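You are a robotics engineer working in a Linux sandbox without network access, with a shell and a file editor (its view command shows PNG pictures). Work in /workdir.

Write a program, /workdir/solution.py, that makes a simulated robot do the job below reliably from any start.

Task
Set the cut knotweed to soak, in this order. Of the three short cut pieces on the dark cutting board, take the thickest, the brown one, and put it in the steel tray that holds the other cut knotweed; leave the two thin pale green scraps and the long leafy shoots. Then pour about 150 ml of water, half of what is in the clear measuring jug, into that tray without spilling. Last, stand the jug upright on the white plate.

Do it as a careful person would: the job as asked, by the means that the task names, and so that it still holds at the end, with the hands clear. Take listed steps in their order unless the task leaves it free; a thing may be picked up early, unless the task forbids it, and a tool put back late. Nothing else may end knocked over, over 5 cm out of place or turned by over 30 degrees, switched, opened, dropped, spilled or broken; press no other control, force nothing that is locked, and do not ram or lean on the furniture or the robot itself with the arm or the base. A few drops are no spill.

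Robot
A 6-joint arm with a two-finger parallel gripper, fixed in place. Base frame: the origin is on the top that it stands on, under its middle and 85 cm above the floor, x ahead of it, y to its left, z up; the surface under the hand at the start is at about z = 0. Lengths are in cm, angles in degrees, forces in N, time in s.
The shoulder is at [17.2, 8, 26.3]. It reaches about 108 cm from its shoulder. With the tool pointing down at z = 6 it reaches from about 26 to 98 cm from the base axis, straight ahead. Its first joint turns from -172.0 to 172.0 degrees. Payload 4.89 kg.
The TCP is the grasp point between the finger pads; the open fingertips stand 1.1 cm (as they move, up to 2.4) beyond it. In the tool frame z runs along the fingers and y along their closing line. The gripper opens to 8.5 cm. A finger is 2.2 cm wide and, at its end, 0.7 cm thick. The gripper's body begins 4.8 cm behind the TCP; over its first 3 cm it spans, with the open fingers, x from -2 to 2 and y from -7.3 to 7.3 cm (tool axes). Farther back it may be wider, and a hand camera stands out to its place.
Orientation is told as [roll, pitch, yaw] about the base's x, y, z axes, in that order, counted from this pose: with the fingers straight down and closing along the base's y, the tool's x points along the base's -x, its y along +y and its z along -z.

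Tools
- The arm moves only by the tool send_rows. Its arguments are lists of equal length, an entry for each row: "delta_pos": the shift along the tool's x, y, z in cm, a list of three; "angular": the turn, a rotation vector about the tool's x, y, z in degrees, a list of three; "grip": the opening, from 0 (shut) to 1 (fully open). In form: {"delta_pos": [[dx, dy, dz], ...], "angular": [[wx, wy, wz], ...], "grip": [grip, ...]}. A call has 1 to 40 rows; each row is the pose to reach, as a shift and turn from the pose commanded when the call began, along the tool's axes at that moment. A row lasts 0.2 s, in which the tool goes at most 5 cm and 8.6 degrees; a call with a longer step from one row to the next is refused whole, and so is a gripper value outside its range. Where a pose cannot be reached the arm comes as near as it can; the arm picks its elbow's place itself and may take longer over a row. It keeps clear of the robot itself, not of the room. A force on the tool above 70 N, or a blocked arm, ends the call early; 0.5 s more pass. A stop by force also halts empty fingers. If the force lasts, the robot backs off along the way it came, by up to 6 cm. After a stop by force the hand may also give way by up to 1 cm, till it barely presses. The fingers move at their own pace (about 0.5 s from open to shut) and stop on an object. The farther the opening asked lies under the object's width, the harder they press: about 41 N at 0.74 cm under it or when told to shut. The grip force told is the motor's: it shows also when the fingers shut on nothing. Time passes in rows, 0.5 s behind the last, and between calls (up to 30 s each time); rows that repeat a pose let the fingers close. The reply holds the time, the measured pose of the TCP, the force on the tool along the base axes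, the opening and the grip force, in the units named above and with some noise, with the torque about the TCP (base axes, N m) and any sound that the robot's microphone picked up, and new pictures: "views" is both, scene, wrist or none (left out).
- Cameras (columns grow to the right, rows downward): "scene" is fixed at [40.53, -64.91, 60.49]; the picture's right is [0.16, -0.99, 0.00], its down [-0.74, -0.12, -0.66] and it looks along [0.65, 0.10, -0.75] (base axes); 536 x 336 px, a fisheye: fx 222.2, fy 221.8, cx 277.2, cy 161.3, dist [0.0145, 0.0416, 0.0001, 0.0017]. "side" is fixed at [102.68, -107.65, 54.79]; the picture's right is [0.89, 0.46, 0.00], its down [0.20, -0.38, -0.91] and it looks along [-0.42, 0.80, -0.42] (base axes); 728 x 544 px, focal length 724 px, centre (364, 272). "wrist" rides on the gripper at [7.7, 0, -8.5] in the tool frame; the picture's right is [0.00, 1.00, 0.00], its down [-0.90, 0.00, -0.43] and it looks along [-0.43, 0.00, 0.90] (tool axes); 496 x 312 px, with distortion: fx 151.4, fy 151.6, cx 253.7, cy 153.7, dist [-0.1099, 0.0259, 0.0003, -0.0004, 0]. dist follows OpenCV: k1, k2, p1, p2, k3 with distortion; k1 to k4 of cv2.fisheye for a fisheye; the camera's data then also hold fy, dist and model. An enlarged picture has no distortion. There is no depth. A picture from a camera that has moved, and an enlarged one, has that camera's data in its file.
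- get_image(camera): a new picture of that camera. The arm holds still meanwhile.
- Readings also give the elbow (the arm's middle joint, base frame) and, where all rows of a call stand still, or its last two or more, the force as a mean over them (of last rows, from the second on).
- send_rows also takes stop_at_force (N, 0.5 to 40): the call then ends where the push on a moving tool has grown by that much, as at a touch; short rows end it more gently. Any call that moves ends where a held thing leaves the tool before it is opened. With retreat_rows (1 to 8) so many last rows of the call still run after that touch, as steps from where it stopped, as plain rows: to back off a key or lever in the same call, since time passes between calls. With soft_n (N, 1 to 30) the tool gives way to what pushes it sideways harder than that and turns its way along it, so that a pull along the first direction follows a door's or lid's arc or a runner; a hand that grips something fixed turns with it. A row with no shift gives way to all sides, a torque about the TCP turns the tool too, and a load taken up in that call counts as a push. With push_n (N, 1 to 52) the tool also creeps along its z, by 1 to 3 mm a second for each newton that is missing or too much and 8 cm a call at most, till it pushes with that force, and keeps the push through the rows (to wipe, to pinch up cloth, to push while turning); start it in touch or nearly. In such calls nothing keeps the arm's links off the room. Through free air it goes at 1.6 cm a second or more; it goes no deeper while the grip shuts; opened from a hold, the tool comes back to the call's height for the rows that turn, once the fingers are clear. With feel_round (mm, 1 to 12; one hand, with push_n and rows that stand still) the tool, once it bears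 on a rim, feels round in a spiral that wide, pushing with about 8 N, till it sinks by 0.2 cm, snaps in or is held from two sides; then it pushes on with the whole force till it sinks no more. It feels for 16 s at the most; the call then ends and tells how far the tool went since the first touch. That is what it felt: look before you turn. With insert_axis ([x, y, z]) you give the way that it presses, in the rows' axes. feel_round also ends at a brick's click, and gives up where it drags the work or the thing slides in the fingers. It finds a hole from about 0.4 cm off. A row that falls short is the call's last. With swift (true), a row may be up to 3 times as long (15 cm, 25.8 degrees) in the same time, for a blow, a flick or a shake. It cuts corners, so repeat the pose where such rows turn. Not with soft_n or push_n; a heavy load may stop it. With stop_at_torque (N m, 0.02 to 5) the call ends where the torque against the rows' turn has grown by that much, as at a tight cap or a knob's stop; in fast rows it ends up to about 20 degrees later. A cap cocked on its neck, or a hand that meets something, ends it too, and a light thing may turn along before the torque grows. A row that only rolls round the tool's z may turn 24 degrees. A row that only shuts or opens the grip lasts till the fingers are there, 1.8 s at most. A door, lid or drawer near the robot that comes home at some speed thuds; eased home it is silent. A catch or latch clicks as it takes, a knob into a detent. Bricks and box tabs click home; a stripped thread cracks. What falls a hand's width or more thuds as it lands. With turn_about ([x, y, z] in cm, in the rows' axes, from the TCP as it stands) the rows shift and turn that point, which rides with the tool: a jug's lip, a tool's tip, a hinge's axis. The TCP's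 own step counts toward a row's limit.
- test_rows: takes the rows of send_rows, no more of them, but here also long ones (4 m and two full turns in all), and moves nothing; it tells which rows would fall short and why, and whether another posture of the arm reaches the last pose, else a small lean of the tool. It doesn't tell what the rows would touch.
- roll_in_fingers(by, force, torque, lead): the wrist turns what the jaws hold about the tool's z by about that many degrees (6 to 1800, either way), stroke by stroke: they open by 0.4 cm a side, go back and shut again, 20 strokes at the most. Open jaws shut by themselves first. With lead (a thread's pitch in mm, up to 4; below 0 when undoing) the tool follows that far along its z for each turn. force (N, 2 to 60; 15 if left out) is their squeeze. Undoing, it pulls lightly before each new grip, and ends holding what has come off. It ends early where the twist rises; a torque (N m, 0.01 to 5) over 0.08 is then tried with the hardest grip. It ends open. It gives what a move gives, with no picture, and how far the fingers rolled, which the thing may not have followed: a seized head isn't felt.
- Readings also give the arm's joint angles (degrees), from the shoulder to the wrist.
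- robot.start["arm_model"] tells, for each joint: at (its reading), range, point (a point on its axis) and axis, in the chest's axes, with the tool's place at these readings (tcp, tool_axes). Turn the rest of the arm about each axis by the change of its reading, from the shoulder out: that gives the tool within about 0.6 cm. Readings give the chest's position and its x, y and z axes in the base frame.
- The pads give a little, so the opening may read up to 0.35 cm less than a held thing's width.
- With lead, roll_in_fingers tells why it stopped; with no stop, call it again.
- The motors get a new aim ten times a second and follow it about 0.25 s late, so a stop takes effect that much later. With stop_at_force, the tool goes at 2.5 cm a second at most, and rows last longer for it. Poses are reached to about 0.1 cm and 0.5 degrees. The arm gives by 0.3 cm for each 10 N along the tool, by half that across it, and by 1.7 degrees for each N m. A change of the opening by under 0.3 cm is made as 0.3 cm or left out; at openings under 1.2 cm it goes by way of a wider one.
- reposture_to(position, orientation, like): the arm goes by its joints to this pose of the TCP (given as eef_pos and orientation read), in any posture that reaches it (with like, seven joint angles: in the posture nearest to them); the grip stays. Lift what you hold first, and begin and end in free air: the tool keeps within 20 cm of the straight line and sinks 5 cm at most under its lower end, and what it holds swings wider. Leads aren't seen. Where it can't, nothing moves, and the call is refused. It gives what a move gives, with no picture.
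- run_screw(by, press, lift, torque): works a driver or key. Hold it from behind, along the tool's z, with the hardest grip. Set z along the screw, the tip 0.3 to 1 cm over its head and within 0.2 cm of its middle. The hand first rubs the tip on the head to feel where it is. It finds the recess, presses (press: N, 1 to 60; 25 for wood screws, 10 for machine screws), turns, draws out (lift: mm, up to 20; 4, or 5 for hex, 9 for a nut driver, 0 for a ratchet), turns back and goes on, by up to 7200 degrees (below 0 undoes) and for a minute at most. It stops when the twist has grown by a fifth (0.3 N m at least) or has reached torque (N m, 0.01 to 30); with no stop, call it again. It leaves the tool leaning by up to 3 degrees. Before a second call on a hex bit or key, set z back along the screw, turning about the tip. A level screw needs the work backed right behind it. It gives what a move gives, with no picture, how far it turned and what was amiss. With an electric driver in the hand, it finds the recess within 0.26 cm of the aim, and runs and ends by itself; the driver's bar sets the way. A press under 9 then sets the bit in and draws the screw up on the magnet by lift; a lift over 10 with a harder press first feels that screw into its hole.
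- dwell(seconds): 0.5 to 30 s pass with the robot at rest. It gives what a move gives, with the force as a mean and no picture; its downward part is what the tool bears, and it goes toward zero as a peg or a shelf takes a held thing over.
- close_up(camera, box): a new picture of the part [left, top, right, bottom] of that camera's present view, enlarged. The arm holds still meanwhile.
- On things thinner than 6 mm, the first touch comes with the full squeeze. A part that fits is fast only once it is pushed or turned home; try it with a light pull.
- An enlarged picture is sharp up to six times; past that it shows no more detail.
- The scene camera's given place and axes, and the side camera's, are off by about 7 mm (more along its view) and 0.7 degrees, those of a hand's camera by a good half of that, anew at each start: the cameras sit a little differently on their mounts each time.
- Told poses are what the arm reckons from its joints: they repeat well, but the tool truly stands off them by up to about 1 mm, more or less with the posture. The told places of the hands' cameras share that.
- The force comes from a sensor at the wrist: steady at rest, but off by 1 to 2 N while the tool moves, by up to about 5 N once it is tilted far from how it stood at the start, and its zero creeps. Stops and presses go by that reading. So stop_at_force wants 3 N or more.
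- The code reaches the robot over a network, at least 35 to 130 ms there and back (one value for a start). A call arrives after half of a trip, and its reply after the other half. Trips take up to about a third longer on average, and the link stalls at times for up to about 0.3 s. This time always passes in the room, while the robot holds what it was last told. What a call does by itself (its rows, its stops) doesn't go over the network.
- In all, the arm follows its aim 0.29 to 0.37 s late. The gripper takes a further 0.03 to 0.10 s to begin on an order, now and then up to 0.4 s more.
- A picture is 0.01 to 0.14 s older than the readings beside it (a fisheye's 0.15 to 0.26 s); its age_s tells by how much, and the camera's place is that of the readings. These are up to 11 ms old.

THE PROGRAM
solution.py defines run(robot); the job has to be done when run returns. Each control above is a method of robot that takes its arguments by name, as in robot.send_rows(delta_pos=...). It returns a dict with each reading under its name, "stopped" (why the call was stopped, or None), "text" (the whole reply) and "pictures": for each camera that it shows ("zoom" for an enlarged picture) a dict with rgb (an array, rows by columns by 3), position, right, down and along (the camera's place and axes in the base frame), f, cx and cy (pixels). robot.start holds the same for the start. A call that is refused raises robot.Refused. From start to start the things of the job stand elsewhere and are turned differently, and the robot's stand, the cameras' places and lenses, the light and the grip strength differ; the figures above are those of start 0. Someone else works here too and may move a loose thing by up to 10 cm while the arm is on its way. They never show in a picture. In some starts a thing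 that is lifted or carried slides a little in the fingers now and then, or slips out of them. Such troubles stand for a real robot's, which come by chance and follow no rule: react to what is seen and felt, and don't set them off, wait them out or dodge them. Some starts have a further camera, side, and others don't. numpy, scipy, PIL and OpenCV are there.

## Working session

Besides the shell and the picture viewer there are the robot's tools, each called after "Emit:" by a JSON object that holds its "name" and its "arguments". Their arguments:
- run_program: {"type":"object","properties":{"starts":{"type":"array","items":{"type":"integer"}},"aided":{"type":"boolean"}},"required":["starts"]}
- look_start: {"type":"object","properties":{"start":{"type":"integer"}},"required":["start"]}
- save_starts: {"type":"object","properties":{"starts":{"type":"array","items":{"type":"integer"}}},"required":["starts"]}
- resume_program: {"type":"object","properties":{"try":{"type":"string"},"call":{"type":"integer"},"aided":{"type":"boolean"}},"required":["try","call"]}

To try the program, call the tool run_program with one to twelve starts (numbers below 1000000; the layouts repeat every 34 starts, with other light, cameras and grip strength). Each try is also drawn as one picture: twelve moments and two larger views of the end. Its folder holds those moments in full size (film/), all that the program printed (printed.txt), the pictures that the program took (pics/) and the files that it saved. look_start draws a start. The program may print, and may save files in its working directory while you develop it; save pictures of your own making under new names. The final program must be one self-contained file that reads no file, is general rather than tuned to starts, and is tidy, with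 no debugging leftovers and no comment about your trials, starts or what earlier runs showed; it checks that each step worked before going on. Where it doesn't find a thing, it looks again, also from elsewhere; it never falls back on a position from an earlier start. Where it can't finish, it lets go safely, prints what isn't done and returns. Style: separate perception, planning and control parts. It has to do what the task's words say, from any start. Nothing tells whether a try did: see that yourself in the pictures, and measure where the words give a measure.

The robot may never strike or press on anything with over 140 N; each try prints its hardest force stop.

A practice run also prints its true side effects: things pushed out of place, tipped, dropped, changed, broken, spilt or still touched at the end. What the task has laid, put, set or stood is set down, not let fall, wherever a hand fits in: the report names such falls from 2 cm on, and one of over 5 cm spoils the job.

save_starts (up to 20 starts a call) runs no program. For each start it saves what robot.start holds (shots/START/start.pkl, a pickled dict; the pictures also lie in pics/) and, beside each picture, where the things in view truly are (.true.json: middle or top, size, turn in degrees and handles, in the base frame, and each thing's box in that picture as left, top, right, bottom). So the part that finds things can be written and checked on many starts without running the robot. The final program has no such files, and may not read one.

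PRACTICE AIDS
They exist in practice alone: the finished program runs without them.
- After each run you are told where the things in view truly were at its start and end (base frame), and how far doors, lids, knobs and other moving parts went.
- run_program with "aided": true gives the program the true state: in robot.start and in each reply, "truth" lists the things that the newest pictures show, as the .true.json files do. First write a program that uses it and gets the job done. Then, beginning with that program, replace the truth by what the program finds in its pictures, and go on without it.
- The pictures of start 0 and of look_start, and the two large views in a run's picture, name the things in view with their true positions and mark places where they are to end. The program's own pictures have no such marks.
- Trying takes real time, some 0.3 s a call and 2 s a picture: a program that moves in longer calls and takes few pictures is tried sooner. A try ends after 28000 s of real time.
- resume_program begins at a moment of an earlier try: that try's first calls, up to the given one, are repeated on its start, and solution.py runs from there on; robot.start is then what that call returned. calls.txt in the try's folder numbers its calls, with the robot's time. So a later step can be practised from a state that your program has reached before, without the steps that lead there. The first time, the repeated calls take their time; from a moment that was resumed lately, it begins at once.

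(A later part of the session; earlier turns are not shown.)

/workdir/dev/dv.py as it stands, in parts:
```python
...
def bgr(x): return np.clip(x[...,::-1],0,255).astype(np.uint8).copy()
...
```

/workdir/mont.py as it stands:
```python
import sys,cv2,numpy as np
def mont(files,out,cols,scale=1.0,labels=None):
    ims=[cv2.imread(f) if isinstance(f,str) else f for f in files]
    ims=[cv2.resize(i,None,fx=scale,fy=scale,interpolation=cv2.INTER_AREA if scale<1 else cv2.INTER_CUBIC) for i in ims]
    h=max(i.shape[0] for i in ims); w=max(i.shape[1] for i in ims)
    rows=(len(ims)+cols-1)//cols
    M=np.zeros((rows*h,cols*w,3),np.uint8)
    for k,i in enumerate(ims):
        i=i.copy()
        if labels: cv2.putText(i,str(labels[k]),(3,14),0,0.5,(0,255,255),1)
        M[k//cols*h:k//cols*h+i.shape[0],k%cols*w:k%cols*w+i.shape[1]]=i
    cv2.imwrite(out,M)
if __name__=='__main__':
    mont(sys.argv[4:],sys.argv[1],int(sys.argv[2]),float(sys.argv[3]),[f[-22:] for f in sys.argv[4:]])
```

```bash
cd /workdir; ls; ls src dev runs; wc -l src/*; cat src/a_geometry.py src/b1_calib.py
```

```text
dev
mont.py
pics
runs
shots
solution.py
src
start0
tools_list.py
v
dev:
base.py
collect1.py
dv.py
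fitjug0.py
p1.py
p2.py
p3.py
p4.py
room.py
t0.py
t_cal.py
t_jug.py

runs:
003_start4
004_start0
005_start10
005_start14
005_start15
005_start17
005_start27
005_start29
006_start17
007_start17
008_start17
009_start16
009_start2
009_start9

src:
a_geometry.py
b1_calib.py
b2_edges.py
b3_jug.py
c_kin.py
  151 src/a_geometry.py
   89 src/b1_calib.py
  111 src/b2_edges.py
  126 src/b3_jug.py
   75 src/c_kin.py
  552 total
"""Set cut knotweed to soak: piece into the tray, half the water after it, jug onto the plate.

Parts: geometry, perception (hand camera only), planning, control, and the job itself.
Lengths are in cm, angles in degrees, volumes in ml.
"""
import cv2
import numpy as np
from scipy import ndimage
from scipy.optimize import least_squares
from scipy.spatial.transform import Rotation

# ======================================================================================
# Geometry
# ======================================================================================

UP = np.array([0.0, 0.0, 1.0])
TOOL_DOWN = np.diag([-1.0, 1.0, -1.0])
CAMERA_IN_TOOL = np.array([7.7, 0.0, -8.5])


def heading(angle):
    """The level unit vector at this angle from the base's x."""
    a = np.radians(angle)
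    return np.array([np.cos(a), np.sin(a), 0.0])


def bearing(vector):
    return float(np.degrees(np.arctan2(vector[1], vector[0])))


def wrap(angle):
    return (angle + 180.0) % 360.0 - 180.0


def turn(axis, angle):
    axis = np.asarray(axis, float)
    return from_rotvec(angle * axis / np.linalg.norm(axis))


def from_rotvec(degrees):
    return Rotation.from_rotvec(np.radians(degrees)).as_matrix()


def to_rotvec(matrix):
    return np.degrees(Rotation.from_matrix(matrix).as_rotvec())


def tool_down(yaw):
    """Fingers straight down; the camera stands out against heading(yaw)."""
    return turn(UP, yaw) @ TOOL_DOWN


def at_height(point, z):
    return np.array([point[0], point[1], z], float)


def gap(a, b):
    """Level distance between two points."""
    return float(np.hypot(a[0] - b[0], a[1] - b[1]))


def circle(radius, z, count=120):
    a = np.linspace(0, 2 * np.pi, count, endpoint=False)
    return np.stack([radius * np.cos(a), radius * np.sin(a), np.full(count, float(z))], 1)


class View:
    """A picture of the hand camera. `mount` corrects the told pose: shift and turn, camera axes."""

    # The upper edge of the open gripper in the picture: |x| / depth against y / depth.
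    gripper_outline = ([0.0, 0.27, 0.28, 0.56, 0.9, 2.0], [0.58, 0.58, 0.10, 0.10, 0.36, 1.2])

    def __init__(self, picture, mount=None):
        self.picture = picture
        self.rgb = np.asarray(picture["rgb"], np.float32)
        self.height, self.width = self.rgb.shape[:2]
        self.focal = np.array([picture["f"], picture.get("fy", picture["f"])], float)
        self.centre = np.array([picture["cx"], picture["cy"]], float)
        self.dist = np.asarray(picture.get("dist", np.zeros(5)), float)
        told = np.array([picture["right"], picture["down"], picture["along"]], float).T
        self.told_axes = Rotation.from_matrix(told).as_matrix()
        self.told_position = np.asarray(picture["position"], float)
        self.set_mount(np.zeros(6) if mount is None else mount)

    def set_mount(self, mount):
        self.position = self.told_position + self.told_axes @ mount[:3]
        self.axes = self.told_axes @ from_rotvec(mount[3:6])

    def project(self, points):
        local = (np.asarray(points, float) - self.position) @ self.axes
        depth = np.maximum(local[..., 2], 1e-3)
        x, y = local[..., 0] / depth, local[..., 1] / depth
        k1, k2, p1, p2 = self.dist[:4]
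        r2 = x * x + y * y
        gain = 1 + k1 * r2 + k2 * r2 * r2
        bent = np.stack([x * gain + 2 * p1 * x * y + p2 * (r2 + 2 * x * x),
                         y * gain + p1 * (r2 + 2 * y * y) + 2 * p2 * x * y], -1)
        return np.clip(bent * self.focal + self.centre, -1e4, 1e4)

    def rays(self, pixels):
        bent = (np.asarray(pixels, float).reshape(-1, 2) - self.centre) / self.focal
        x, y = bent.T.copy()
        k1, k2, p1, p2 = self.dist[:4]
        for _ in range(25 if self.dist.any() else 0):
            r2 = x * x + y * y
            gain = 1 + k1 * r2 + k2 * r2 * r2
            x, y = ((bent[:, 0] - 2 * p1 * x * y - p2 * (r2 + 2 * x * x)) / gain,
                    (bent[:, 1] - p1 * (r2 + 2 * y * y) - 2 * p2 * x * y) / gain)
        rays = np.stack([x, y, np.ones_like(x)], 1) @ self.axes.T
        return rays / np.linalg.norm(rays, axis=1, keepdims=True)

    def on_plane(self, pixels, z):
        rays = self.rays(pixels)
        return self.position + rays * ((z - self.position[2]) / rays[:, 2])[:, None]

    def clear(self, points):
        """Whether these points lie in the picture and aren't behind the gripper."""
        local = (np.asarray(points, float) - self.position) @ self.axes
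        depth = np.maximum(local[..., 2], 1e-3)
        x, y = np.abs(local[..., 0] / depth), local[..., 1] / depth
        pixels = self.project(points)
        inside = ((pixels[..., 0] > 1) & (pixels[..., 0] < self.width - 2)
                  & (pixels[..., 1] > 1) & (pixels[..., 1] < self.height - 2))
        return inside & (local[..., 2] > 0) & (y < np.interp(x, *self.gripper_outline))

    def sample(self, image, points):
        """Values of an image of this view at these points; `points` has two leading axes."""
        pixels = self.project(points).astype(np.float32)
        return cv2.remap(image, pixels[..., 0], pixels[..., 1], cv2.INTER_LINEAR,
                         borderMode=cv2.BORDER_REPLICATE)


class Map:
    """A view redrawn from above on a level plane: columns along x, rows along y."""

    def __init__(self, view, centre, half, z, scale):
        self.scale, self.z = scale, z
        self.origin = np.asarray(centre[:2], float) - half
        steps = np.arange(int(2 * half * scale) + 1)
        self.points = self.point(np.stack(np.meshgrid(steps, steps), -1))
        self.rgb = view.sample(view.rgb, self.points)
        self.seen = view.clear(self.points)

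    def point(self, pixels):
        xy = self.origin + np.asarray(pixels, float) / self.scale
        return np.concatenate([xy, np.full(xy.shape[:-1] + (1,), float(self.z))], -1)

    def pixel(self, points):
        return (np.asarray(points, float)[..., :2] - self.origin) * self.scale


# ======================================================================================
# Perception
# ======================================================================================

def blur(image, sigma):
    return cv2.GaussianBlur(image, (0, 0), sigma)


def grey(rgb):
    return rgb.mean(axis=-1)


def peak_offset(before, peak, after):
    """Where the parabola through three neighbouring samples has its top."""
    curve = np.minimum(before - 2 * peak + after, -1e-9)
    return np.clip(0.5 * (before - after) / curve, -0.5, 0.5)


def match_patches(views, centre, z):
    """Tracks of small patches through the views: a list of {view index: pixel}."""
    maps = [Map(view, centre, 24.0, z, 8.0) for view in views]
    images = [blur(m.rgb - blur(m.rgb, 10.0), 0.9) for m in maps]
    half, reach = 8, 18
    usable = [cv2.erode(m.seen.astype(np.uint8), np.ones((2 * half + 7,) * 2), borderValue=0)
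              for m in maps]
    margin = half + reach
    mask = np.zeros_like(usable[0])
    mask[margin:-margin, margin:-margin] = usable[0][margin:-margin, margin:-margin]
    corners = cv2.goodFeaturesToTrack(grey(images[0]), 250, 0.004, 7, mask=mask, blockSize=7)
    tracks = []
    for x, y in ([] if corners is None else corners.reshape(-1, 2).astype(int)):
        patch = images[0][y - half:y + half + 1, x - half:x + half + 1]
        track = {0: views[0].project(maps[0].point([x, y]))}
        for k in range(1, len(views)):
            area = images[k][y - margin:y + margin + 1, x - margin:x + margin + 1]
            fit = cv2.matchTemplate(area, patch, cv2.TM_CCOEFF_NORMED)
            row, col = np.unravel_index(np.argmax(fit), fit.shape)
            if (fit[row, col] < 0.72 or min(row, col) == 0 or max(row, col) == 2 * reach
                    or not usable[k][y + row - reach, x + col - reach]):
                continue
            found = [x + col - reach + peak_offset(*fit[row, col - 1:col + 2]),
                     y + row - reach + peak_offset(*fit[row - 1:row + 2, col])]
            track[k] = views[k].project(maps[k].point(found))
        if len(track) >= 3:
            tracks.append(track)
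    return tracks


def ray_misses(views, pixels, used):
    """For each track, the point nearest to its rays and each ray's miss, scaled to 30 cm."""
    rays = np.stack([view.rays(pixels[:, k]) for k, view in enumerate(views)], 1)
    origins = np.array([view.position for view in views])
    across = (np.eye(3) - rays[..., :, None] * rays[..., None, :]) * used[..., None, None]
    points = np.linalg.solve(across.sum(1) + 1e-9 * np.eye(3),
                             np.einsum("tkij,kj->ti", across, origins)[..., None])[..., 0]
    offsets = points[:, None] - origins
    offsets *= 30.0 / np.linalg.norm(offsets, axis=-1, keepdims=True)
    return points, np.einsum("tkij,tkj->tki", across, offsets)


def calibrate_mount(views, centre):
    """How the hand camera truly sits, from views of one still scene. None if they don't tell."""
    mount = np.zeros(6)
    for _ in range(2):
        for view in views:
            view.set_mount(mount)
        tracks = match_patches(views, centre, 3.0)
        if len(tracks) < 20:
            return None
        used = np.array([[k in track for k in range(len(views))] for track in tracks])
        pixels = np.array([[track.get(k, track[0]) for k in range(len(views))] for track in tracks])

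        def misses(trial):
            for view in views:
                view.set_mount(trial)
            return ray_misses(views, pixels, used)[1]

        def cost(trial):
            return np.r_[misses(trial).ravel(), 0.03 * trial]

        for limit in (0.8, 0.3, 0.14):
            mount = least_squares(cost, mount, loss="soft_l1", f_scale=limit / 5, bounds=(-2.5, 2.5)).x
            good = np.linalg.norm(misses(mount), axis=-1).max(1) < limit
            if good.sum() < 15:
                return None
            pixels, used = pixels[good], used[good]
    return mount
```

```bash
cd /workdir; cat src/b2_edges.py src/b3_jug.py src/c_kin.py
```

```text
class Edges:
    """How plainly a view shows a line or step in any given direction, whatever its contrast."""

    def __init__(self, view, fine=0.8, spread=1.3):
        self.view = view
        image = blur(np.sqrt(view.rgb + 8.0), fine)
        light = grey(image)[..., None]
        image = np.concatenate([light, 0.7 * blur(image - light, 1.0)], -1)
        gx = cv2.Sobel(image, cv2.CV_32F, 1, 0)
        gy = cv2.Sobel(image, cv2.CV_32F, 0, 1)
        xx, yy, xy = (blur(p.sum(-1), spread) for p in (gx * gx, gy * gy, gx * gy))
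        energy = xx + yy
        size = 2 * int(round(2 * spread)) + 1
        scale = cv2.dilate(energy, np.ones((size, size))) + 2.5 * np.percentile(energy, 30) + 1e-4
        self.field = np.stack([(xx - yy) / scale, 2 * xy / scale], -1).astype(np.float32)

    def along(self, points, tangents):
        """The evidence, -1 to 1, at points of 3-D curves (two leading axes); 0 where unseen."""
        pixels = self.view.project(points)
        step = self.view.project(points + 0.05 * tangents) - pixels
        dx, dy = step[..., 0], step[..., 1]
        pixels = pixels.astype(np.float32)
        field = cv2.remap(self.field, pixels[..., 0], pixels[..., 1], cv2.INTER_LINEAR)
        evidence = (field[..., 0] * (dy * dy - dx * dx) - field[..., 1] * 2 * dx * dy)
        return evidence / (dx * dx + dy * dy + 1e-12) * self.view.clear(points)


def tangents_of(points, closed=True):
    ahead = (np.roll(points, -1, -2) - np.roll(points, 1, -2)) if closed else np.gradient(points, axis=-2)
    return ahead / np.maximum(np.linalg.norm(ahead, axis=-1, keepdims=True), 1e-9)


def rounded_rectangle(length, width, radius, spacing=0.5):
    a = np.linspace(0, 2 * np.pi, 400, endpoint=False) + 1e-3
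    corners = np.stack([np.sign(np.cos(a)) * (length / 2 - radius) + radius * np.cos(a),
                        np.sign(np.sin(a)) * (width / 2 - radius) + radius * np.sin(a), 0 * a], 1)
    corners = np.vstack([corners, corners[:1]])
    run = np.r_[0, np.cumsum(np.linalg.norm(np.diff(corners, axis=0), axis=1))]
    return np.stack([np.interp(np.arange(0, run[-1], spacing), run, c) for c in corners.T], 1)


def placed(points, poses):
    """Model points at each of the poses (rows that begin x, y, yaw): poses by points by 3."""
    a = np.radians(poses[:, 2:3])
    cos, sin = np.cos(a), np.sin(a)
    x, y, z = points[..., 0], points[..., 1], points[..., 2]
    return np.stack([poses[:, 0:1] + cos * x - sin * y, poses[:, 1:2] + sin * x + cos * y,
                     z + 0 * cos], -1)


def grid(*axes):
    return np.stack(np.meshgrid(*axes, indexing="ij"), -1).reshape(-1, len(axes))


def around(middle, half, step):
    count = int(round(half / step))
    return middle + step * np.arange(-count, count + 1)


def scores_of(score, trials):
    return np.concatenate([score(trials[k:k + 1000]) for k in range(0, len(trials), 1000)])


def climb(score, start, steps, rounds=4):
    """The nearest top of `score` (rows of parameters in, values out), and its value."""
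    best, steps = np.asarray(start, float), np.asarray(steps, float)
    free = np.flatnonzero(steps)
    unit = np.eye(len(best))[free]
    moves = np.vstack([0 * unit[0], unit, -unit]
                      + [s * unit[i] + t * unit[j] for i in range(len(free)) for j in range(i)
                         for s in (1, -1) for t in (1, -1)])
    value = -np.inf
    for level in range(rounds):
        for _ in range(25):
            trials = best + moves * steps / 2 ** level
            values = score(trials)
            top = int(np.argmax(values))
            best, value = trials[top], float(values[top])
            if top == 0:
                break
    return best, value


def find_outline(view, outline, centre, half, yaws, count=4):
    """The likeliest places (x, y, yaw) of a level outline near `centre`, the best first."""
    plane = Map(view, centre, half, outline[:, 2].mean(), 2.5)
    image = blur(np.log(plane.rgb + 8.0), 0.8)
    gx, gy = cv2.Sobel(image, cv2.CV_32F, 1, 0), cv2.Sobel(image, cv2.CV_32F, 0, 1)
    xx, yy, xy = (blur(p.sum(-1), 0.9) for p in (gx * gx, gy * gy, gx * gy))
    seen = cv2.erode(plane.seen.astype(np.uint8), np.ones((5, 5)))
    scale = seen / (xx + yy + 0.06)
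    field = [((xx - yy) * scale).astype(np.float32), (2 * xy * scale).astype(np.float32)]
    reach = int(np.hypot(outline[:, 0], outline[:, 1]).max() * plane.scale) + 2
    best = np.full(seen.shape, -1.0)
    best_yaw = np.zeros(seen.shape)
    for yaw in yaws:
        points = outline @ turn(UP, yaw).T
        dx, dy = tangents_of(points)[:, :2].T
        cols, rows = np.round(points[:, :2] * plane.scale + reach).astype(int).T
        total = 0
        for channel, weights in zip(field, (dy * dy - dx * dx, -2 * dx * dy)):
            kernel = np.zeros((2 * reach + 1,) * 2, np.float32)
            np.add.at(kernel, (rows, cols), weights / len(points))
            total = total + cv2.filter2D(channel, -1, kernel, borderType=cv2.BORDER_CONSTANT)
        best_yaw[total > best] = yaw
        best = np.maximum(best, total)
    rows, cols = np.nonzero(best == ndimage.maximum_filter(best, 9))
    order = np.argsort(-best[rows, cols])[:count]
    return [np.r_[plane.points[rows[k], cols[k], :2], best_yaw[rows[k], cols[k]]] for k in order]


class Jug:
    """The measuring jug's shape. Origin under its axis, x toward the handle, spout toward -x."""

    height, rim_radius, foot_radius = 14.42, 5.9, 5.0
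    floor, wall = 0.4, 0.2
    spout_reach, spout_width, spout_dip = 1.4, 20.0, 0.1
    handle_reach, handle_top, handle_bend, handle_end, handle_draw = 9.45, 13.3, 2.0, 3.3, 0.0
    handle_half_width, handle_half_thickness = 1.12, 0.55

    @classmethod
    def radius(cls, z):
        return cls.foot_radius + (cls.rim_radius + cls.wall / 2 - cls.foot_radius) * z / cls.height

    @classmethod
    def rim(cls):
        a = np.r_[np.arange(-180, -130, 2.5), np.arange(-130, 130, 5), np.arange(130, 180, 2.5)]
        spout = np.exp(-0.5 * ((180 - np.abs(a)) / cls.spout_width) ** 2)
        radius = cls.rim_radius + cls.spout_reach * spout
        return np.stack([radius * np.cos(np.radians(a)), radius * np.sin(np.radians(a)),
                         cls.height - cls.spout_dip * spout], 1)

    @classmethod
    def handle_line(cls):
        reach, top, bend = cls.handle_reach, cls.handle_top, cls.handle_bend
        a = np.radians(np.arange(10, 90, 12))
        x = np.r_[np.linspace(6.2, reach - bend, 4), reach - bend + bend * np.sin(a),
                  np.linspace(reach, reach - cls.handle_draw, 16)]
        z = np.r_[np.full(4, top), top - bend + bend * np.cos(a),
                  np.linspace(top - bend, cls.handle_end, 16)]
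        return np.stack([x, 0 * x, z], 1)

    @classmethod
    def handle_outline(cls, eyes):
        """The handle's two edges as seen from each of these points: points and tangents."""
        line = cls.handle_line()
        tangent = tangents_of(line, closed=False)
        thin = np.stack([-tangent[:, 2], 0 * line[:, 0], tangent[:, 0]], 1) * cls.handle_half_thickness
        wide = np.array([0.0, cls.handle_half_width, 0.0])
        sight = line - eyes[:, None]
        a = (sight * thin).sum(-1) / cls.handle_half_thickness ** 2
        b = sight @ wide / cls.handle_half_width ** 2
        offset = (b[..., None] * thin - a[..., None] * wide) / np.hypot(a, b)[..., None]
        return np.concatenate([line + offset, line - offset], 1), np.vstack([tangent, tangent])

    @classmethod
    def side_outline(cls, eyes):
        """The body's two edges as seen from each of these points: points and tangents."""
        z = np.linspace(0.8, 10.5, 14)
        flare = (cls.radius(1.0) - cls.radius(0.0))
        facing = np.arctan2(eyes[:, 1], eyes[:, 0])[:, None]
        spread = np.arccos(np.clip(cls.radius(eyes[:, 2]) / np.hypot(eyes[:, 0], eyes[:, 1]), -1, 1))
        a = facing + spread[:, None] * np.repeat([1, -1], len(z))
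        z = np.tile(z, 2)
        radius = cls.radius(z) - 0.05
        return (np.stack([radius * np.cos(a), radius * np.sin(a), z + 0 * a], -1),
                np.stack([flare * np.cos(a), flare * np.sin(a), 1 + 0 * a], -1))

    @classmethod
    def near_foot(cls, eyes):
        a = np.arctan2(eyes[:, 1], eyes[:, 0])[:, None] + np.radians(np.linspace(-70, 70, 24))
        return (np.stack([cls.foot_radius * np.cos(a), cls.foot_radius * np.sin(a), 0.2 + 0 * a], -1),
                np.stack([-np.sin(a), np.cos(a), 0 * a], -1))

    @classmethod
    def water_line(cls, levels):
        ring = circle(1.0, 0.0, 60)
        radius = cls.radius(levels) - cls.wall
        return ring * radius[:, None, None] + levels[:, None, None] * UP, tangents_of(ring)

    @classmethod
    def volume(cls, level):
        low, high = cls.radius(cls.floor) - cls.wall, cls.radius(level) - cls.wall
        return float(np.pi * (level - cls.floor) * (low * low + low * high + high * high) / 3)


def jug_evidence(edges, trials, parts):
    """Mean evidence for the named parts, for rows of x, y, yaw, water level and foot height."""
    lift = trials[:, 4, None, None] * UP
    spin = trials * [0, 0, 1, 0, 0]
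    total = {part: 0.0 for part in parts}
    for edge in edges:
        offsets = edge.view.position - np.c_[trials[:, :2], trials[:, 4]]
        eyes = placed(offsets[:, None], -spin)[:, 0]
        for part in parts:
            if part == "rim":
                points = Jug.rim()
                tangents = tangents_of(points)
            elif part == "water":
                points, tangents = Jug.water_line(trials[:, 3])
            else:
                points, tangents = {"handle": Jug.handle_outline, "sides": Jug.side_outline,
                                    "foot": Jug.near_foot}[part](eyes)
            evidence = edge.along(placed(points, trials) + lift, placed(tangents, spin))
            total[part] = total[part] + evidence.mean(1) / len(edges)
    return total


def jug_score(edges, **weights):
    def score(trials):
        evidence = jug_evidence(edges, trials, weights)
        return sum(weights[part] * evidence[part] for part in weights) / sum(weights.values())
    return score


def fit_jug(edges, guess, search, foot=0.0):
    """The standing jug within `search` of `guess`: x, y, yaw, level, foot; and each part's evidence."""
    round_parts = jug_score(edges, water=1.0, sides=0.5, rim=0.5)
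    trials = grid(around(guess[0], search, 0.3), around(guess[1], search, 0.3), [0.0],
                  np.arange(1.0, 6.6, 0.5), [foot])
    values = scores_of(jug_score(edges, water=1.0), trials)
    tops = [climb(round_parts, trials[k], [0.2, 0.2, 0, 0.2, 0], 2) for k in np.argsort(-values)[:6]]
    best = max(tops, key=lambda top: top[1])[0]
    whole = jug_score(edges, water=0.7, sides=0.4, foot=0.2, rim=1.0, handle=1.0)
    trials = grid([best[0]], [best[1]], np.arange(-180, 180, 2.0), [best[3]], [foot])
    values = jug_score(edges, rim=1.5, handle=1.0)(trials)
    peaks = np.flatnonzero(values == ndimage.maximum_filter1d(values, 9, mode="wrap"))
    tops = [climb(whole, trials[k], [0.12, 0.12, 1.5, 0.12, 0], 3)
            for k in peaks[np.argsort(-values[peaks])][:3]]
    best = max(tops, key=lambda top: top[1])[0]
    evidence = jug_evidence(edges, best[None], ("water", "sides", "foot", "rim", "handle"))
    evidence = {part: float(value[0]) for part, value in evidence.items()}
    rivals = [value for pose, value in tops if abs(wrap(pose[2] - best[2])) > 8]
    evidence["lead"] = float(whole(best[None])[0] - max(rivals, default=0.0))
    return best, evidence


# ======================================================================================
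# Planning
# ======================================================================================

ARM_AXIS = np.array([6.0, 0.0, 26.3])   # on the first joint's axis, at the shoulder's height
UPPER_ARM, FOREARM, WRIST_OFFSET, WRIST_LINK, TOOL_LENGTH = 42.5, 39.2, 13.4, 10.0, 24.2
JOINT_LIMITS = np.array([[-165, 165], [-90, 107], [8, 140], [-60, 265], [25, 155], [-168, 168]])
TRAVEL_HEIGHT = 22.0


def solve_arm(position, axes):
    """Joint angles for this tool pose, elbow up, and the reach that is left (below 0: too far)."""
    along = axes[:, 2]
    wrist = position - TOOL_LENGTH * along - ARM_AXIS
    radius = max(np.hypot(wrist[0], wrist[1]), WRIST_OFFSET)
    q1 = bearing(wrist) - np.degrees(np.arcsin(WRIST_OFFSET / radius))
    ahead, side = heading(q1), heading(q1 + 90)
    link = np.cross(along, side)
    link /= max(np.linalg.norm(link), 1e-9)
    joint = wrist - WRIST_LINK * link
    out, up = joint @ ahead, joint[2]
    span = np.hypot(out, up)
    bend = np.arccos(np.clip((span ** 2 - UPPER_ARM ** 2 - FOREARM ** 2)
                             / (2 * UPPER_ARM * FOREARM), -1, 1))
    lift = np.arctan2(out, up) - np.arctan2(FOREARM * np.sin(bend),
                                            UPPER_ARM + FOREARM * np.cos(bend))
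    pitch = np.arctan2(-link[2], link @ ahead)
    swing = np.arccos(np.clip(along @ side, -1, 1))
    roll = np.arctan2(np.cross(-link, axes[:, 0]) @ along, -link @ axes[:, 0])
    angles = np.r_[q1, np.degrees([lift, bend, lift + bend - pitch, swing, roll])]
    return angles, UPPER_ARM + FOREARM - span


def reachable(position, axes, spare=1.0):
    angles, left = solve_arm(position, axes)
    wrist = position - TOOL_LENGTH * axes[:, 2]
    return bool(left > spare and gap(wrist, ARM_AXIS) > 27 and gap(position, ARM_AXIS) > 27
                and np.all((angles > JOINT_LIMITS[:, 0]) & (angles < JOINT_LIMITS[:, 1])))


def yaw_and_lean(position, axes):
    """Split a pose into a yaw, on the branch that the last joint can reach, and a lean."""
    axis = np.cross(-UP, axes[:, 2])
    size = np.linalg.norm(axis)
    lean = axis / max(size, 1e-9) * np.degrees(np.arctan2(size, -axes[2, 2]))
    yaw = bearing(-(from_rotvec(-lean) @ axes)[:, 0])
    angles, _ = solve_arm(position, axes)
    branch = angles[0] - angles[5]
    yaw = branch + wrap(yaw - branch)
    return yaw, turn(UP, -yaw) @ lean


def path_between(start, end, step, turn_step, ease=False):
    """Poses, one a row, along the straight line; the lean rides with the yaw."""
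    (yaw0, lean0), (yaw1, lean1) = yaw_and_lean(*start), yaw_and_lean(*end)
    rows = max(np.linalg.norm(end[0] - start[0]) / step,
               np.hypot(yaw1 - yaw0, np.linalg.norm(lean1 - lean0)) * 1.15 / turn_step)
    count = max(1, int(np.ceil(rows * (np.pi / 2 if ease else 1))))
    shares = np.arange(1, count + 1) / count
    if ease:
        shares = (1 - np.cos(np.pi * shares)) / 2
    return [(start[0] + s * (end[0] - start[0]),
             turn(UP, yaw0 + s * (yaw1 - yaw0)) @ from_rotvec(lean0 + s * (lean1 - lean0)) @ TOOL_DOWN)
            for s in shares]


def view_pose(target, azimuth, slant, distance, lean=None):
    """The tool pose with its camera at this azimuth from the target, `slant` off the vertical."""
    side = heading(azimuth)
    lean = slant - 10.0 if lean is None else lean
    axes = turn(np.cross(UP, side), lean) @ tool_down(azimuth + 180)
    a = np.radians(slant)
    camera = np.asarray(target, float) + distance * (np.sin(a) * side + np.cos(a) * UP)
    return camera - axes @ CAMERA_IN_TOOL, axes
```

```bash
cd /workdir; cat dev/dv.py dev/collect1.py dev/p4.py
```

```text
import sys,pickle,glob,time
sys.path.insert(0,'/workdir')
from mont import mont
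for f in sorted(glob.glob('/workdir/src/[a-c]*.py')): exec(compile(open(f).read(),f,'exec'))
np.set_printoptions(precision=2,suppress=True,linewidth=170)
def tr(L,name,upto=None):
    out=None
    for e in L[:upto]:
        T=e.get('truth') or []; T=T['things'] if isinstance(T,dict) else T
        for t in T:
            if t['name']==name: out=t
    return out
def bgr(x): return np.clip(x[...,::-1],0,255).astype(np.uint8).copy()
def gimg(x,lo,hi): return np.repeat(np.clip((x-lo)/(hi-lo)*255,0,255).astype(np.uint8)[...,None],3,2)
def dots(im,uv,col=(0,0,255),k=1):
    for u in np.asarray(uv).reshape(-1,2)*k+(k-1)/2:
        x,y=int(round(u[0])),int(round(u[1]))
        if 0<=x<im.shape[1] and 0<=y<im.shape[0]: im[y,x]=col
    return im
import pickle
def truth(r,name):
    T=r['truth']; T=T['things'] if isinstance(T,dict) else T
    for t in T:
        if t['name']==name: return t
class A0:
    def __init__(s,robot):
        s.r=robot; s.last=robot.start; s.sync(); s.g=1.0; s.log=[]
    def sync(s):
        s.p=np.array(s.last['eef_pos'],float); s.R=Rotation.from_euler('xyz',s.last['orientation'],degrees=True).as_matrix()@TOOL_DOWN
    def rows(s,poses,grips=None,**kw):
        for i in range(0,len(poses),20):
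            ch=poses[i:i+20]
            g=[s.g]*len(ch) if grips is None else list(grips[i:i+20])
            s.last=s.r.send_rows(delta_pos=[(s.R.T@(p-s.p)).tolist() for p,R in ch],angular=[to_rotvec(s.R.T@R).tolist() for p,R in ch],grip=g,**kw)
            s.p,s.R=ch[-1]; s.g=g[-1]
            if s.last['stopped']: print('STOPPED',s.last['stopped']); s.sync(); break
            if 'out of reach' in s.last['text']: print('reach',s.last['joint angles']); s.sync()
    def move(s,p,R,v=4,w=8,hold=2,ease=False,**kw):
        P=path_between((s.p,s.R),(np.array(p,float),R),v,w,ease); s.rows(P+[P[-1]]*hold,**kw)
    def raw(s,name):
        r=s.r.get_image(camera='wrist'); s.log.append(dict(name=name,pic=r['pictures']['wrist'],truth=r.get('truth'),pose=(s.p,s.R),last={k:s.last[k] for k in('eef_pos','orientation','opening')})); s.rawpic=r['pictures']['wrist']; s.rawpose=(s.p,s.R)
    def zoom(s,name,T,rad):
        p0,R0=s.rawpose; v=View(s.rawpic)
        T=R0@(s.R.T@(np.array(T,float)-s.p))+p0
        u=v.project(T); h=v.focal[0]*rad/np.linalg.norm(T-v.position); h=min(max(h,26),155); w=min(h*496/312,247)
        cx,cy=np.clip(u[0],w,496-w),np.clip(u[1],h,312-h)
        r=s.r.close_up(camera='wrist',box=[int(cx-w),int(cy-h),int(cx+w),int(cy+h)])
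        s.log.append(dict(name=name,pic=r['pictures']['zoom'],truth=r.get('truth'),pose=(s.p,s.R),last={k:s.last[k] for k in('eef_pos','orientation','opening')}))
def run(robot):
    A=A0(robot); S=robot.start
    A.move([55,-30,33],tool_down(-45)); A.raw('over')
    T={}
    def upd():
        for r in [S]+A.log:
            for n in ('knotweed piece','steel tray','measuring jug','side plate'):
                t=truth(r,n)
                if t: T[n]=t
    upd()
    tray=np.array(T['steel tray']['centre']); board=tray+[-14.6,-11.2,0]
    for i,(az,sl) in enumerate([(135,10),(45,10),(135,40),(180,-15),(225,10),(315,10)]):
        p,R=view_pose(board,az,sl,30 if sl<30 else 32)
        print(i,reachable(p,R),p.round(),end='; ')
        A.move(p,R); A.zoom('cal%d'%i,board,17)
    for i,(az,sl) in enumerate([(225,10),(135,10)]):
        p,R=view_pose(tray,az,sl,27); A.move(p,R); A.zoom('tray%d'%i,tray,15)
    upd(); t=T['knotweed piece']; c=np.array(t['centre']); y=-30+wrap(2*(t['yaw']+30))/2
    A.move(c+[0,0,10],tool_down(y)); A.zoom('piece',c,7); A.move(c+[0,0,22],tool_down(y))
    upd(); c=np.array(T['side plate']['centre'])
    p,R=view_pose(c,180,10,32); A.move(p,R); A.raw('plate_raw'); A.zoom('plate',c,14)
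    upd(); t=T['measuring jug']; c=np.array(t['centre'])-1.35*heading(t['yaw']); az=bearing(ARM_AXIS-c)
    for i,(da,sl) in enumerate([(-40,45),(0,30),(40,45)]):
        p,R=view_pose(c,az+da,sl,33); print(i,reachable(p,R),p.round(),end='; ')
        A.move(p,R)
        if i==1: A.raw('jug_raw')
        A.zoom('jug%d'%i,c+[0,0,1],13.5)
    pickle.dump(A.log,open('log.pkl','wb'))
def weigh(robot,t=2):
    r=robot.dwell(seconds=t); return r['mean force'],r['torque']
def run(robot):
    A=Arm(robot)
    t=truth(robot.start,'measuring jug'); tr=truth(robot.start,'steel tray')
    h=hv(t['yaw']); ax=np.array(t['centre'][:2]+[0])-1.35*h
    R=down(t['yaw']+90)
    R=rot(np.cross(Z,h),3.0)@R
    p=ax+7.6*h+10.7*Z
    def jp(n):
        j=jugpose(A.pic('side',n)); r=A.last; print(n,j['tilt'],j['yaw'],'handle in tool',(A.R.T@(j['handles'][0]-np.array(r['eef_pos']))).round(1),'centre',(A.R.T@(j['centre']-np.array(r['eef_pos']))).round(1),r['opening'],r['grip_force'],r['orientation'])
    A.move(p+[0,0,16],R); print(A.last['joint angles'])
    A.pic('wrist','a')
    A.grip(0.8)
    print('empty',weigh(robot))
    A.move(p,v=2,hold=2); A.pic('wrist','b')
    A.rows([(A.p,A.R)]*6,np.linspace(0.75,0.5,6)); A.grip(0.0,4); print(brief(A.last)); 
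    jp('c')
    A.move(p+[0,0,3],v=0.7,hold=2); print(brief(A.last)); jp('d')
    A.move(p+[0,0,16],v=1.5,hold=2)
    if A.last['stopped']: return
    print('full',weigh(robot))
    jp('e')
    A.pic('wrist','f')
    lip_t=A.R.T@(ax-7.35*h+14.3*Z-p)
    d=hv(130); Rp=rot(Z,130-180-t['yaw'])@R; k=np.cross(Z,d)
    L=np.array(tr['centre'][:2]+[0.])
    def pose(th,z):
        R=rot(k,th)@Rp; return L+z*Z-R@lip_t,R
    A.move(*pose(0,25),v=2,w=4,hold=2); print(A.last['joint angles'])
    A.pic('wrist','g')
    print('0',weigh(robot)); jp('g2')
    A.rows([pose(th,np.interp(th,[0,45],[25,17])) for th in np.linspace(0,45,20)[1:]])
    print('45',weigh(robot)); jp('h');A.pic('wrist','hw')
    th0=45
    for th in (52,56,58,60,62,64,66,68,70,72):
        A.rows([pose(a,np.interp(a,[45,60,72],[17,13,11])) for a in np.linspace(th0,th,int(th-th0)+1)[1:]]); th0=th
        print(th,[weigh(robot,1.5)[0] for i in range(2)],A.last['orientation'])
        if th in(60,66,72): jp('i%d'%th);A.pic('wrist','iw%d'%th)
    A.rows([pose(a,np.interp(a,[45,60,72],[17,13,11])) for a in np.linspace(72,45,12)[1:]])
    print('45',weigh(robot))
    A.rows([pose(th,np.interp(th,[0,45],[25,17])) for th in np.linspace(45,0,20)[1:]])
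    print('0',weigh(robot)); jp('k')
    pl=truth(robot.start,'side plate')
    q=np.array(pl['centre'][:2]+[11.6])+7.8*h
    A.move(q+[0,0,10],R,v=2); A.pic('wrist','l')
    A.move(q+[0,0,1.5],v=1.5); A.move(q-[0,0,1],v=0.2,stop_at_force=3); print(brief(A.last))
    print(weigh(robot,1))
    A.grip(0.75); A.move(A.p+[0,0,15]); jp('m'); print('empty',weigh(robot))
    c=robot.start['pictures']['side']; u=project(c,pl['centre'][:2]+[7])[0]
    A.zoom('side',[u[0]-100,u[1]-75,u[0]+100,u[1]+75],'n')
```

```bash
cd /workdir; python3 - <<'E'
import re
s=open('src/b3_jug.py').read()
s=s.replace("14.42, 5.9, 5.0","14.54, 5.85, 4.92").replace("floor, wall = 0.4, 0.2","floor, wall = 0.4, 0.14").replace("1.4, 20.0, 0.1","1.25, 14.0, 0.03").replace("9.45, 13.3, 2.0, 3.3, 0.0","9.63, 13.4, 2.0, 3.3, 0.21").replace("1.12, 0.55","1.12, 0.58")
open('src/b3_jug.py','w').write(s)
E
cat > /tmp/a.py <<'E'
exec(open('/workdir/dev/dv.py').read())
ims=[]
for s in (2,9,16):
    L=pickle.load(open(f'/workdir/runs/009_start{s}/log.pkl','rb'))
    S=pickle.load(open(f'/workdir/shots/{s}/start.pkl','rb'))
    ims+=[bgr(S['pictures']['wrist']['rgb'])]+[bgr(e['pic']['rgb']) for e in L if e['name'] in('over','cal4')]
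mont(ims,'/workdir/v/a.png',3,1.0)
E
python3 /tmp/a.py; cat mont.py; cat dev/t_jug.py
```

```text
import sys,cv2,numpy as np
def mont(files,out,cols,scale=1.0,labels=None):
    ims=[cv2.imread(f) if isinstance(f,str) else f for f in files]
    ims=[cv2.resize(i,None,fx=scale,fy=scale,interpolation=cv2.INTER_AREA if scale<1 else cv2.INTER_CUBIC) for i in ims]
    h=max(i.shape[0] for i in ims); w=max(i.shape[1] for i in ims)
    rows=(len(ims)+cols-1)//cols
    M=np.zeros((rows*h,cols*w,3),np.uint8)
    for k,i in enumerate(ims):
        i=i.copy()
        if labels: cv2.putText(i,str(labels[k]),(3,14),0,0.5,(0,255,255),1)
        M[k//cols*h:k//cols*h+i.shape[0],k%cols*w:k%cols*w+i.shape[1]]=i
    cv2.imwrite(out,M)
if __name__=='__main__':
    mont(sys.argv[4:],sys.argv[1],int(sys.argv[2]),float(sys.argv[3]),[f[-22:] for f in sys.argv[4:]])
exec(open('/workdir/dev/dv.py').read())
MM={16:[-0.23,-0.06,0.39,0,-0.21,0.46],2:[0.1,0.39,-0.26,-0.13,0.29,0.5],9:[0.01,-0.08,0.1,0.26,0.33,0.07]}
D=[]
for s in MM:
    L=pickle.load(open(f'runs/009_start{s}/log.pkl','rb')); E={e['name']:e for e in L}
    ed=[Edges(View(E['jug%d'%i]['pic'],np.array(MM[s]))) for i in range(3)]
    t=tr(L,'measuring jug'); c=at_height(t['centre'],0)-1.35*heading(t['yaw'])
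    t0=time.time(); b,ev=fit_jug(ed,c+[1,-1,0],3.0)
    print(s,b-[c[0],c[1],t['yaw'],0,0],{k:round(v,2) for k,v in ev.items()},round(Jug.volume(b[3])),round(time.time()-t0,1))
    D.append([ed,b])
names=['height','rim_radius','foot_radius','wall','spout_reach','spout_width','spout_dip','handle_reach','handle_top','handle_bend','handle_end','handle_draw','handle_half_width','handle_half_thickness']
W=dict(water=0.7, sides=0.4, foot=0.2, rim=1.0, handle=1.0)
def tot(): return np.mean([jug_score(ed,**W)(b[None])[0] for ed,b in D])
for it in range(5):
    for n in names:
        if n=='handle_end': continue
        v=getattr(Jug,n); st=(2 if n=='spout_width' else 0.1)/(1+it); sc=[]
        for k in range(-4,5): setattr(Jug,n,v+k*st); sc.append(tot())
        setattr(Jug,n,v+(np.argmax(sc)-4)*st)
    for d in D: d[1]=climb(jug_score(d[0],**W),d[1],[.05,.05,.5,.05,0],3)[0]
    print(round(tot(),3),{n:round(float(getattr(Jug,n)),2) for n in names})
for ed,b in D: print(b,{k:round(v[0],2) for k,v in jug_evidence(ed,b[None],W).items()},Jug.volume(b[3]))
```

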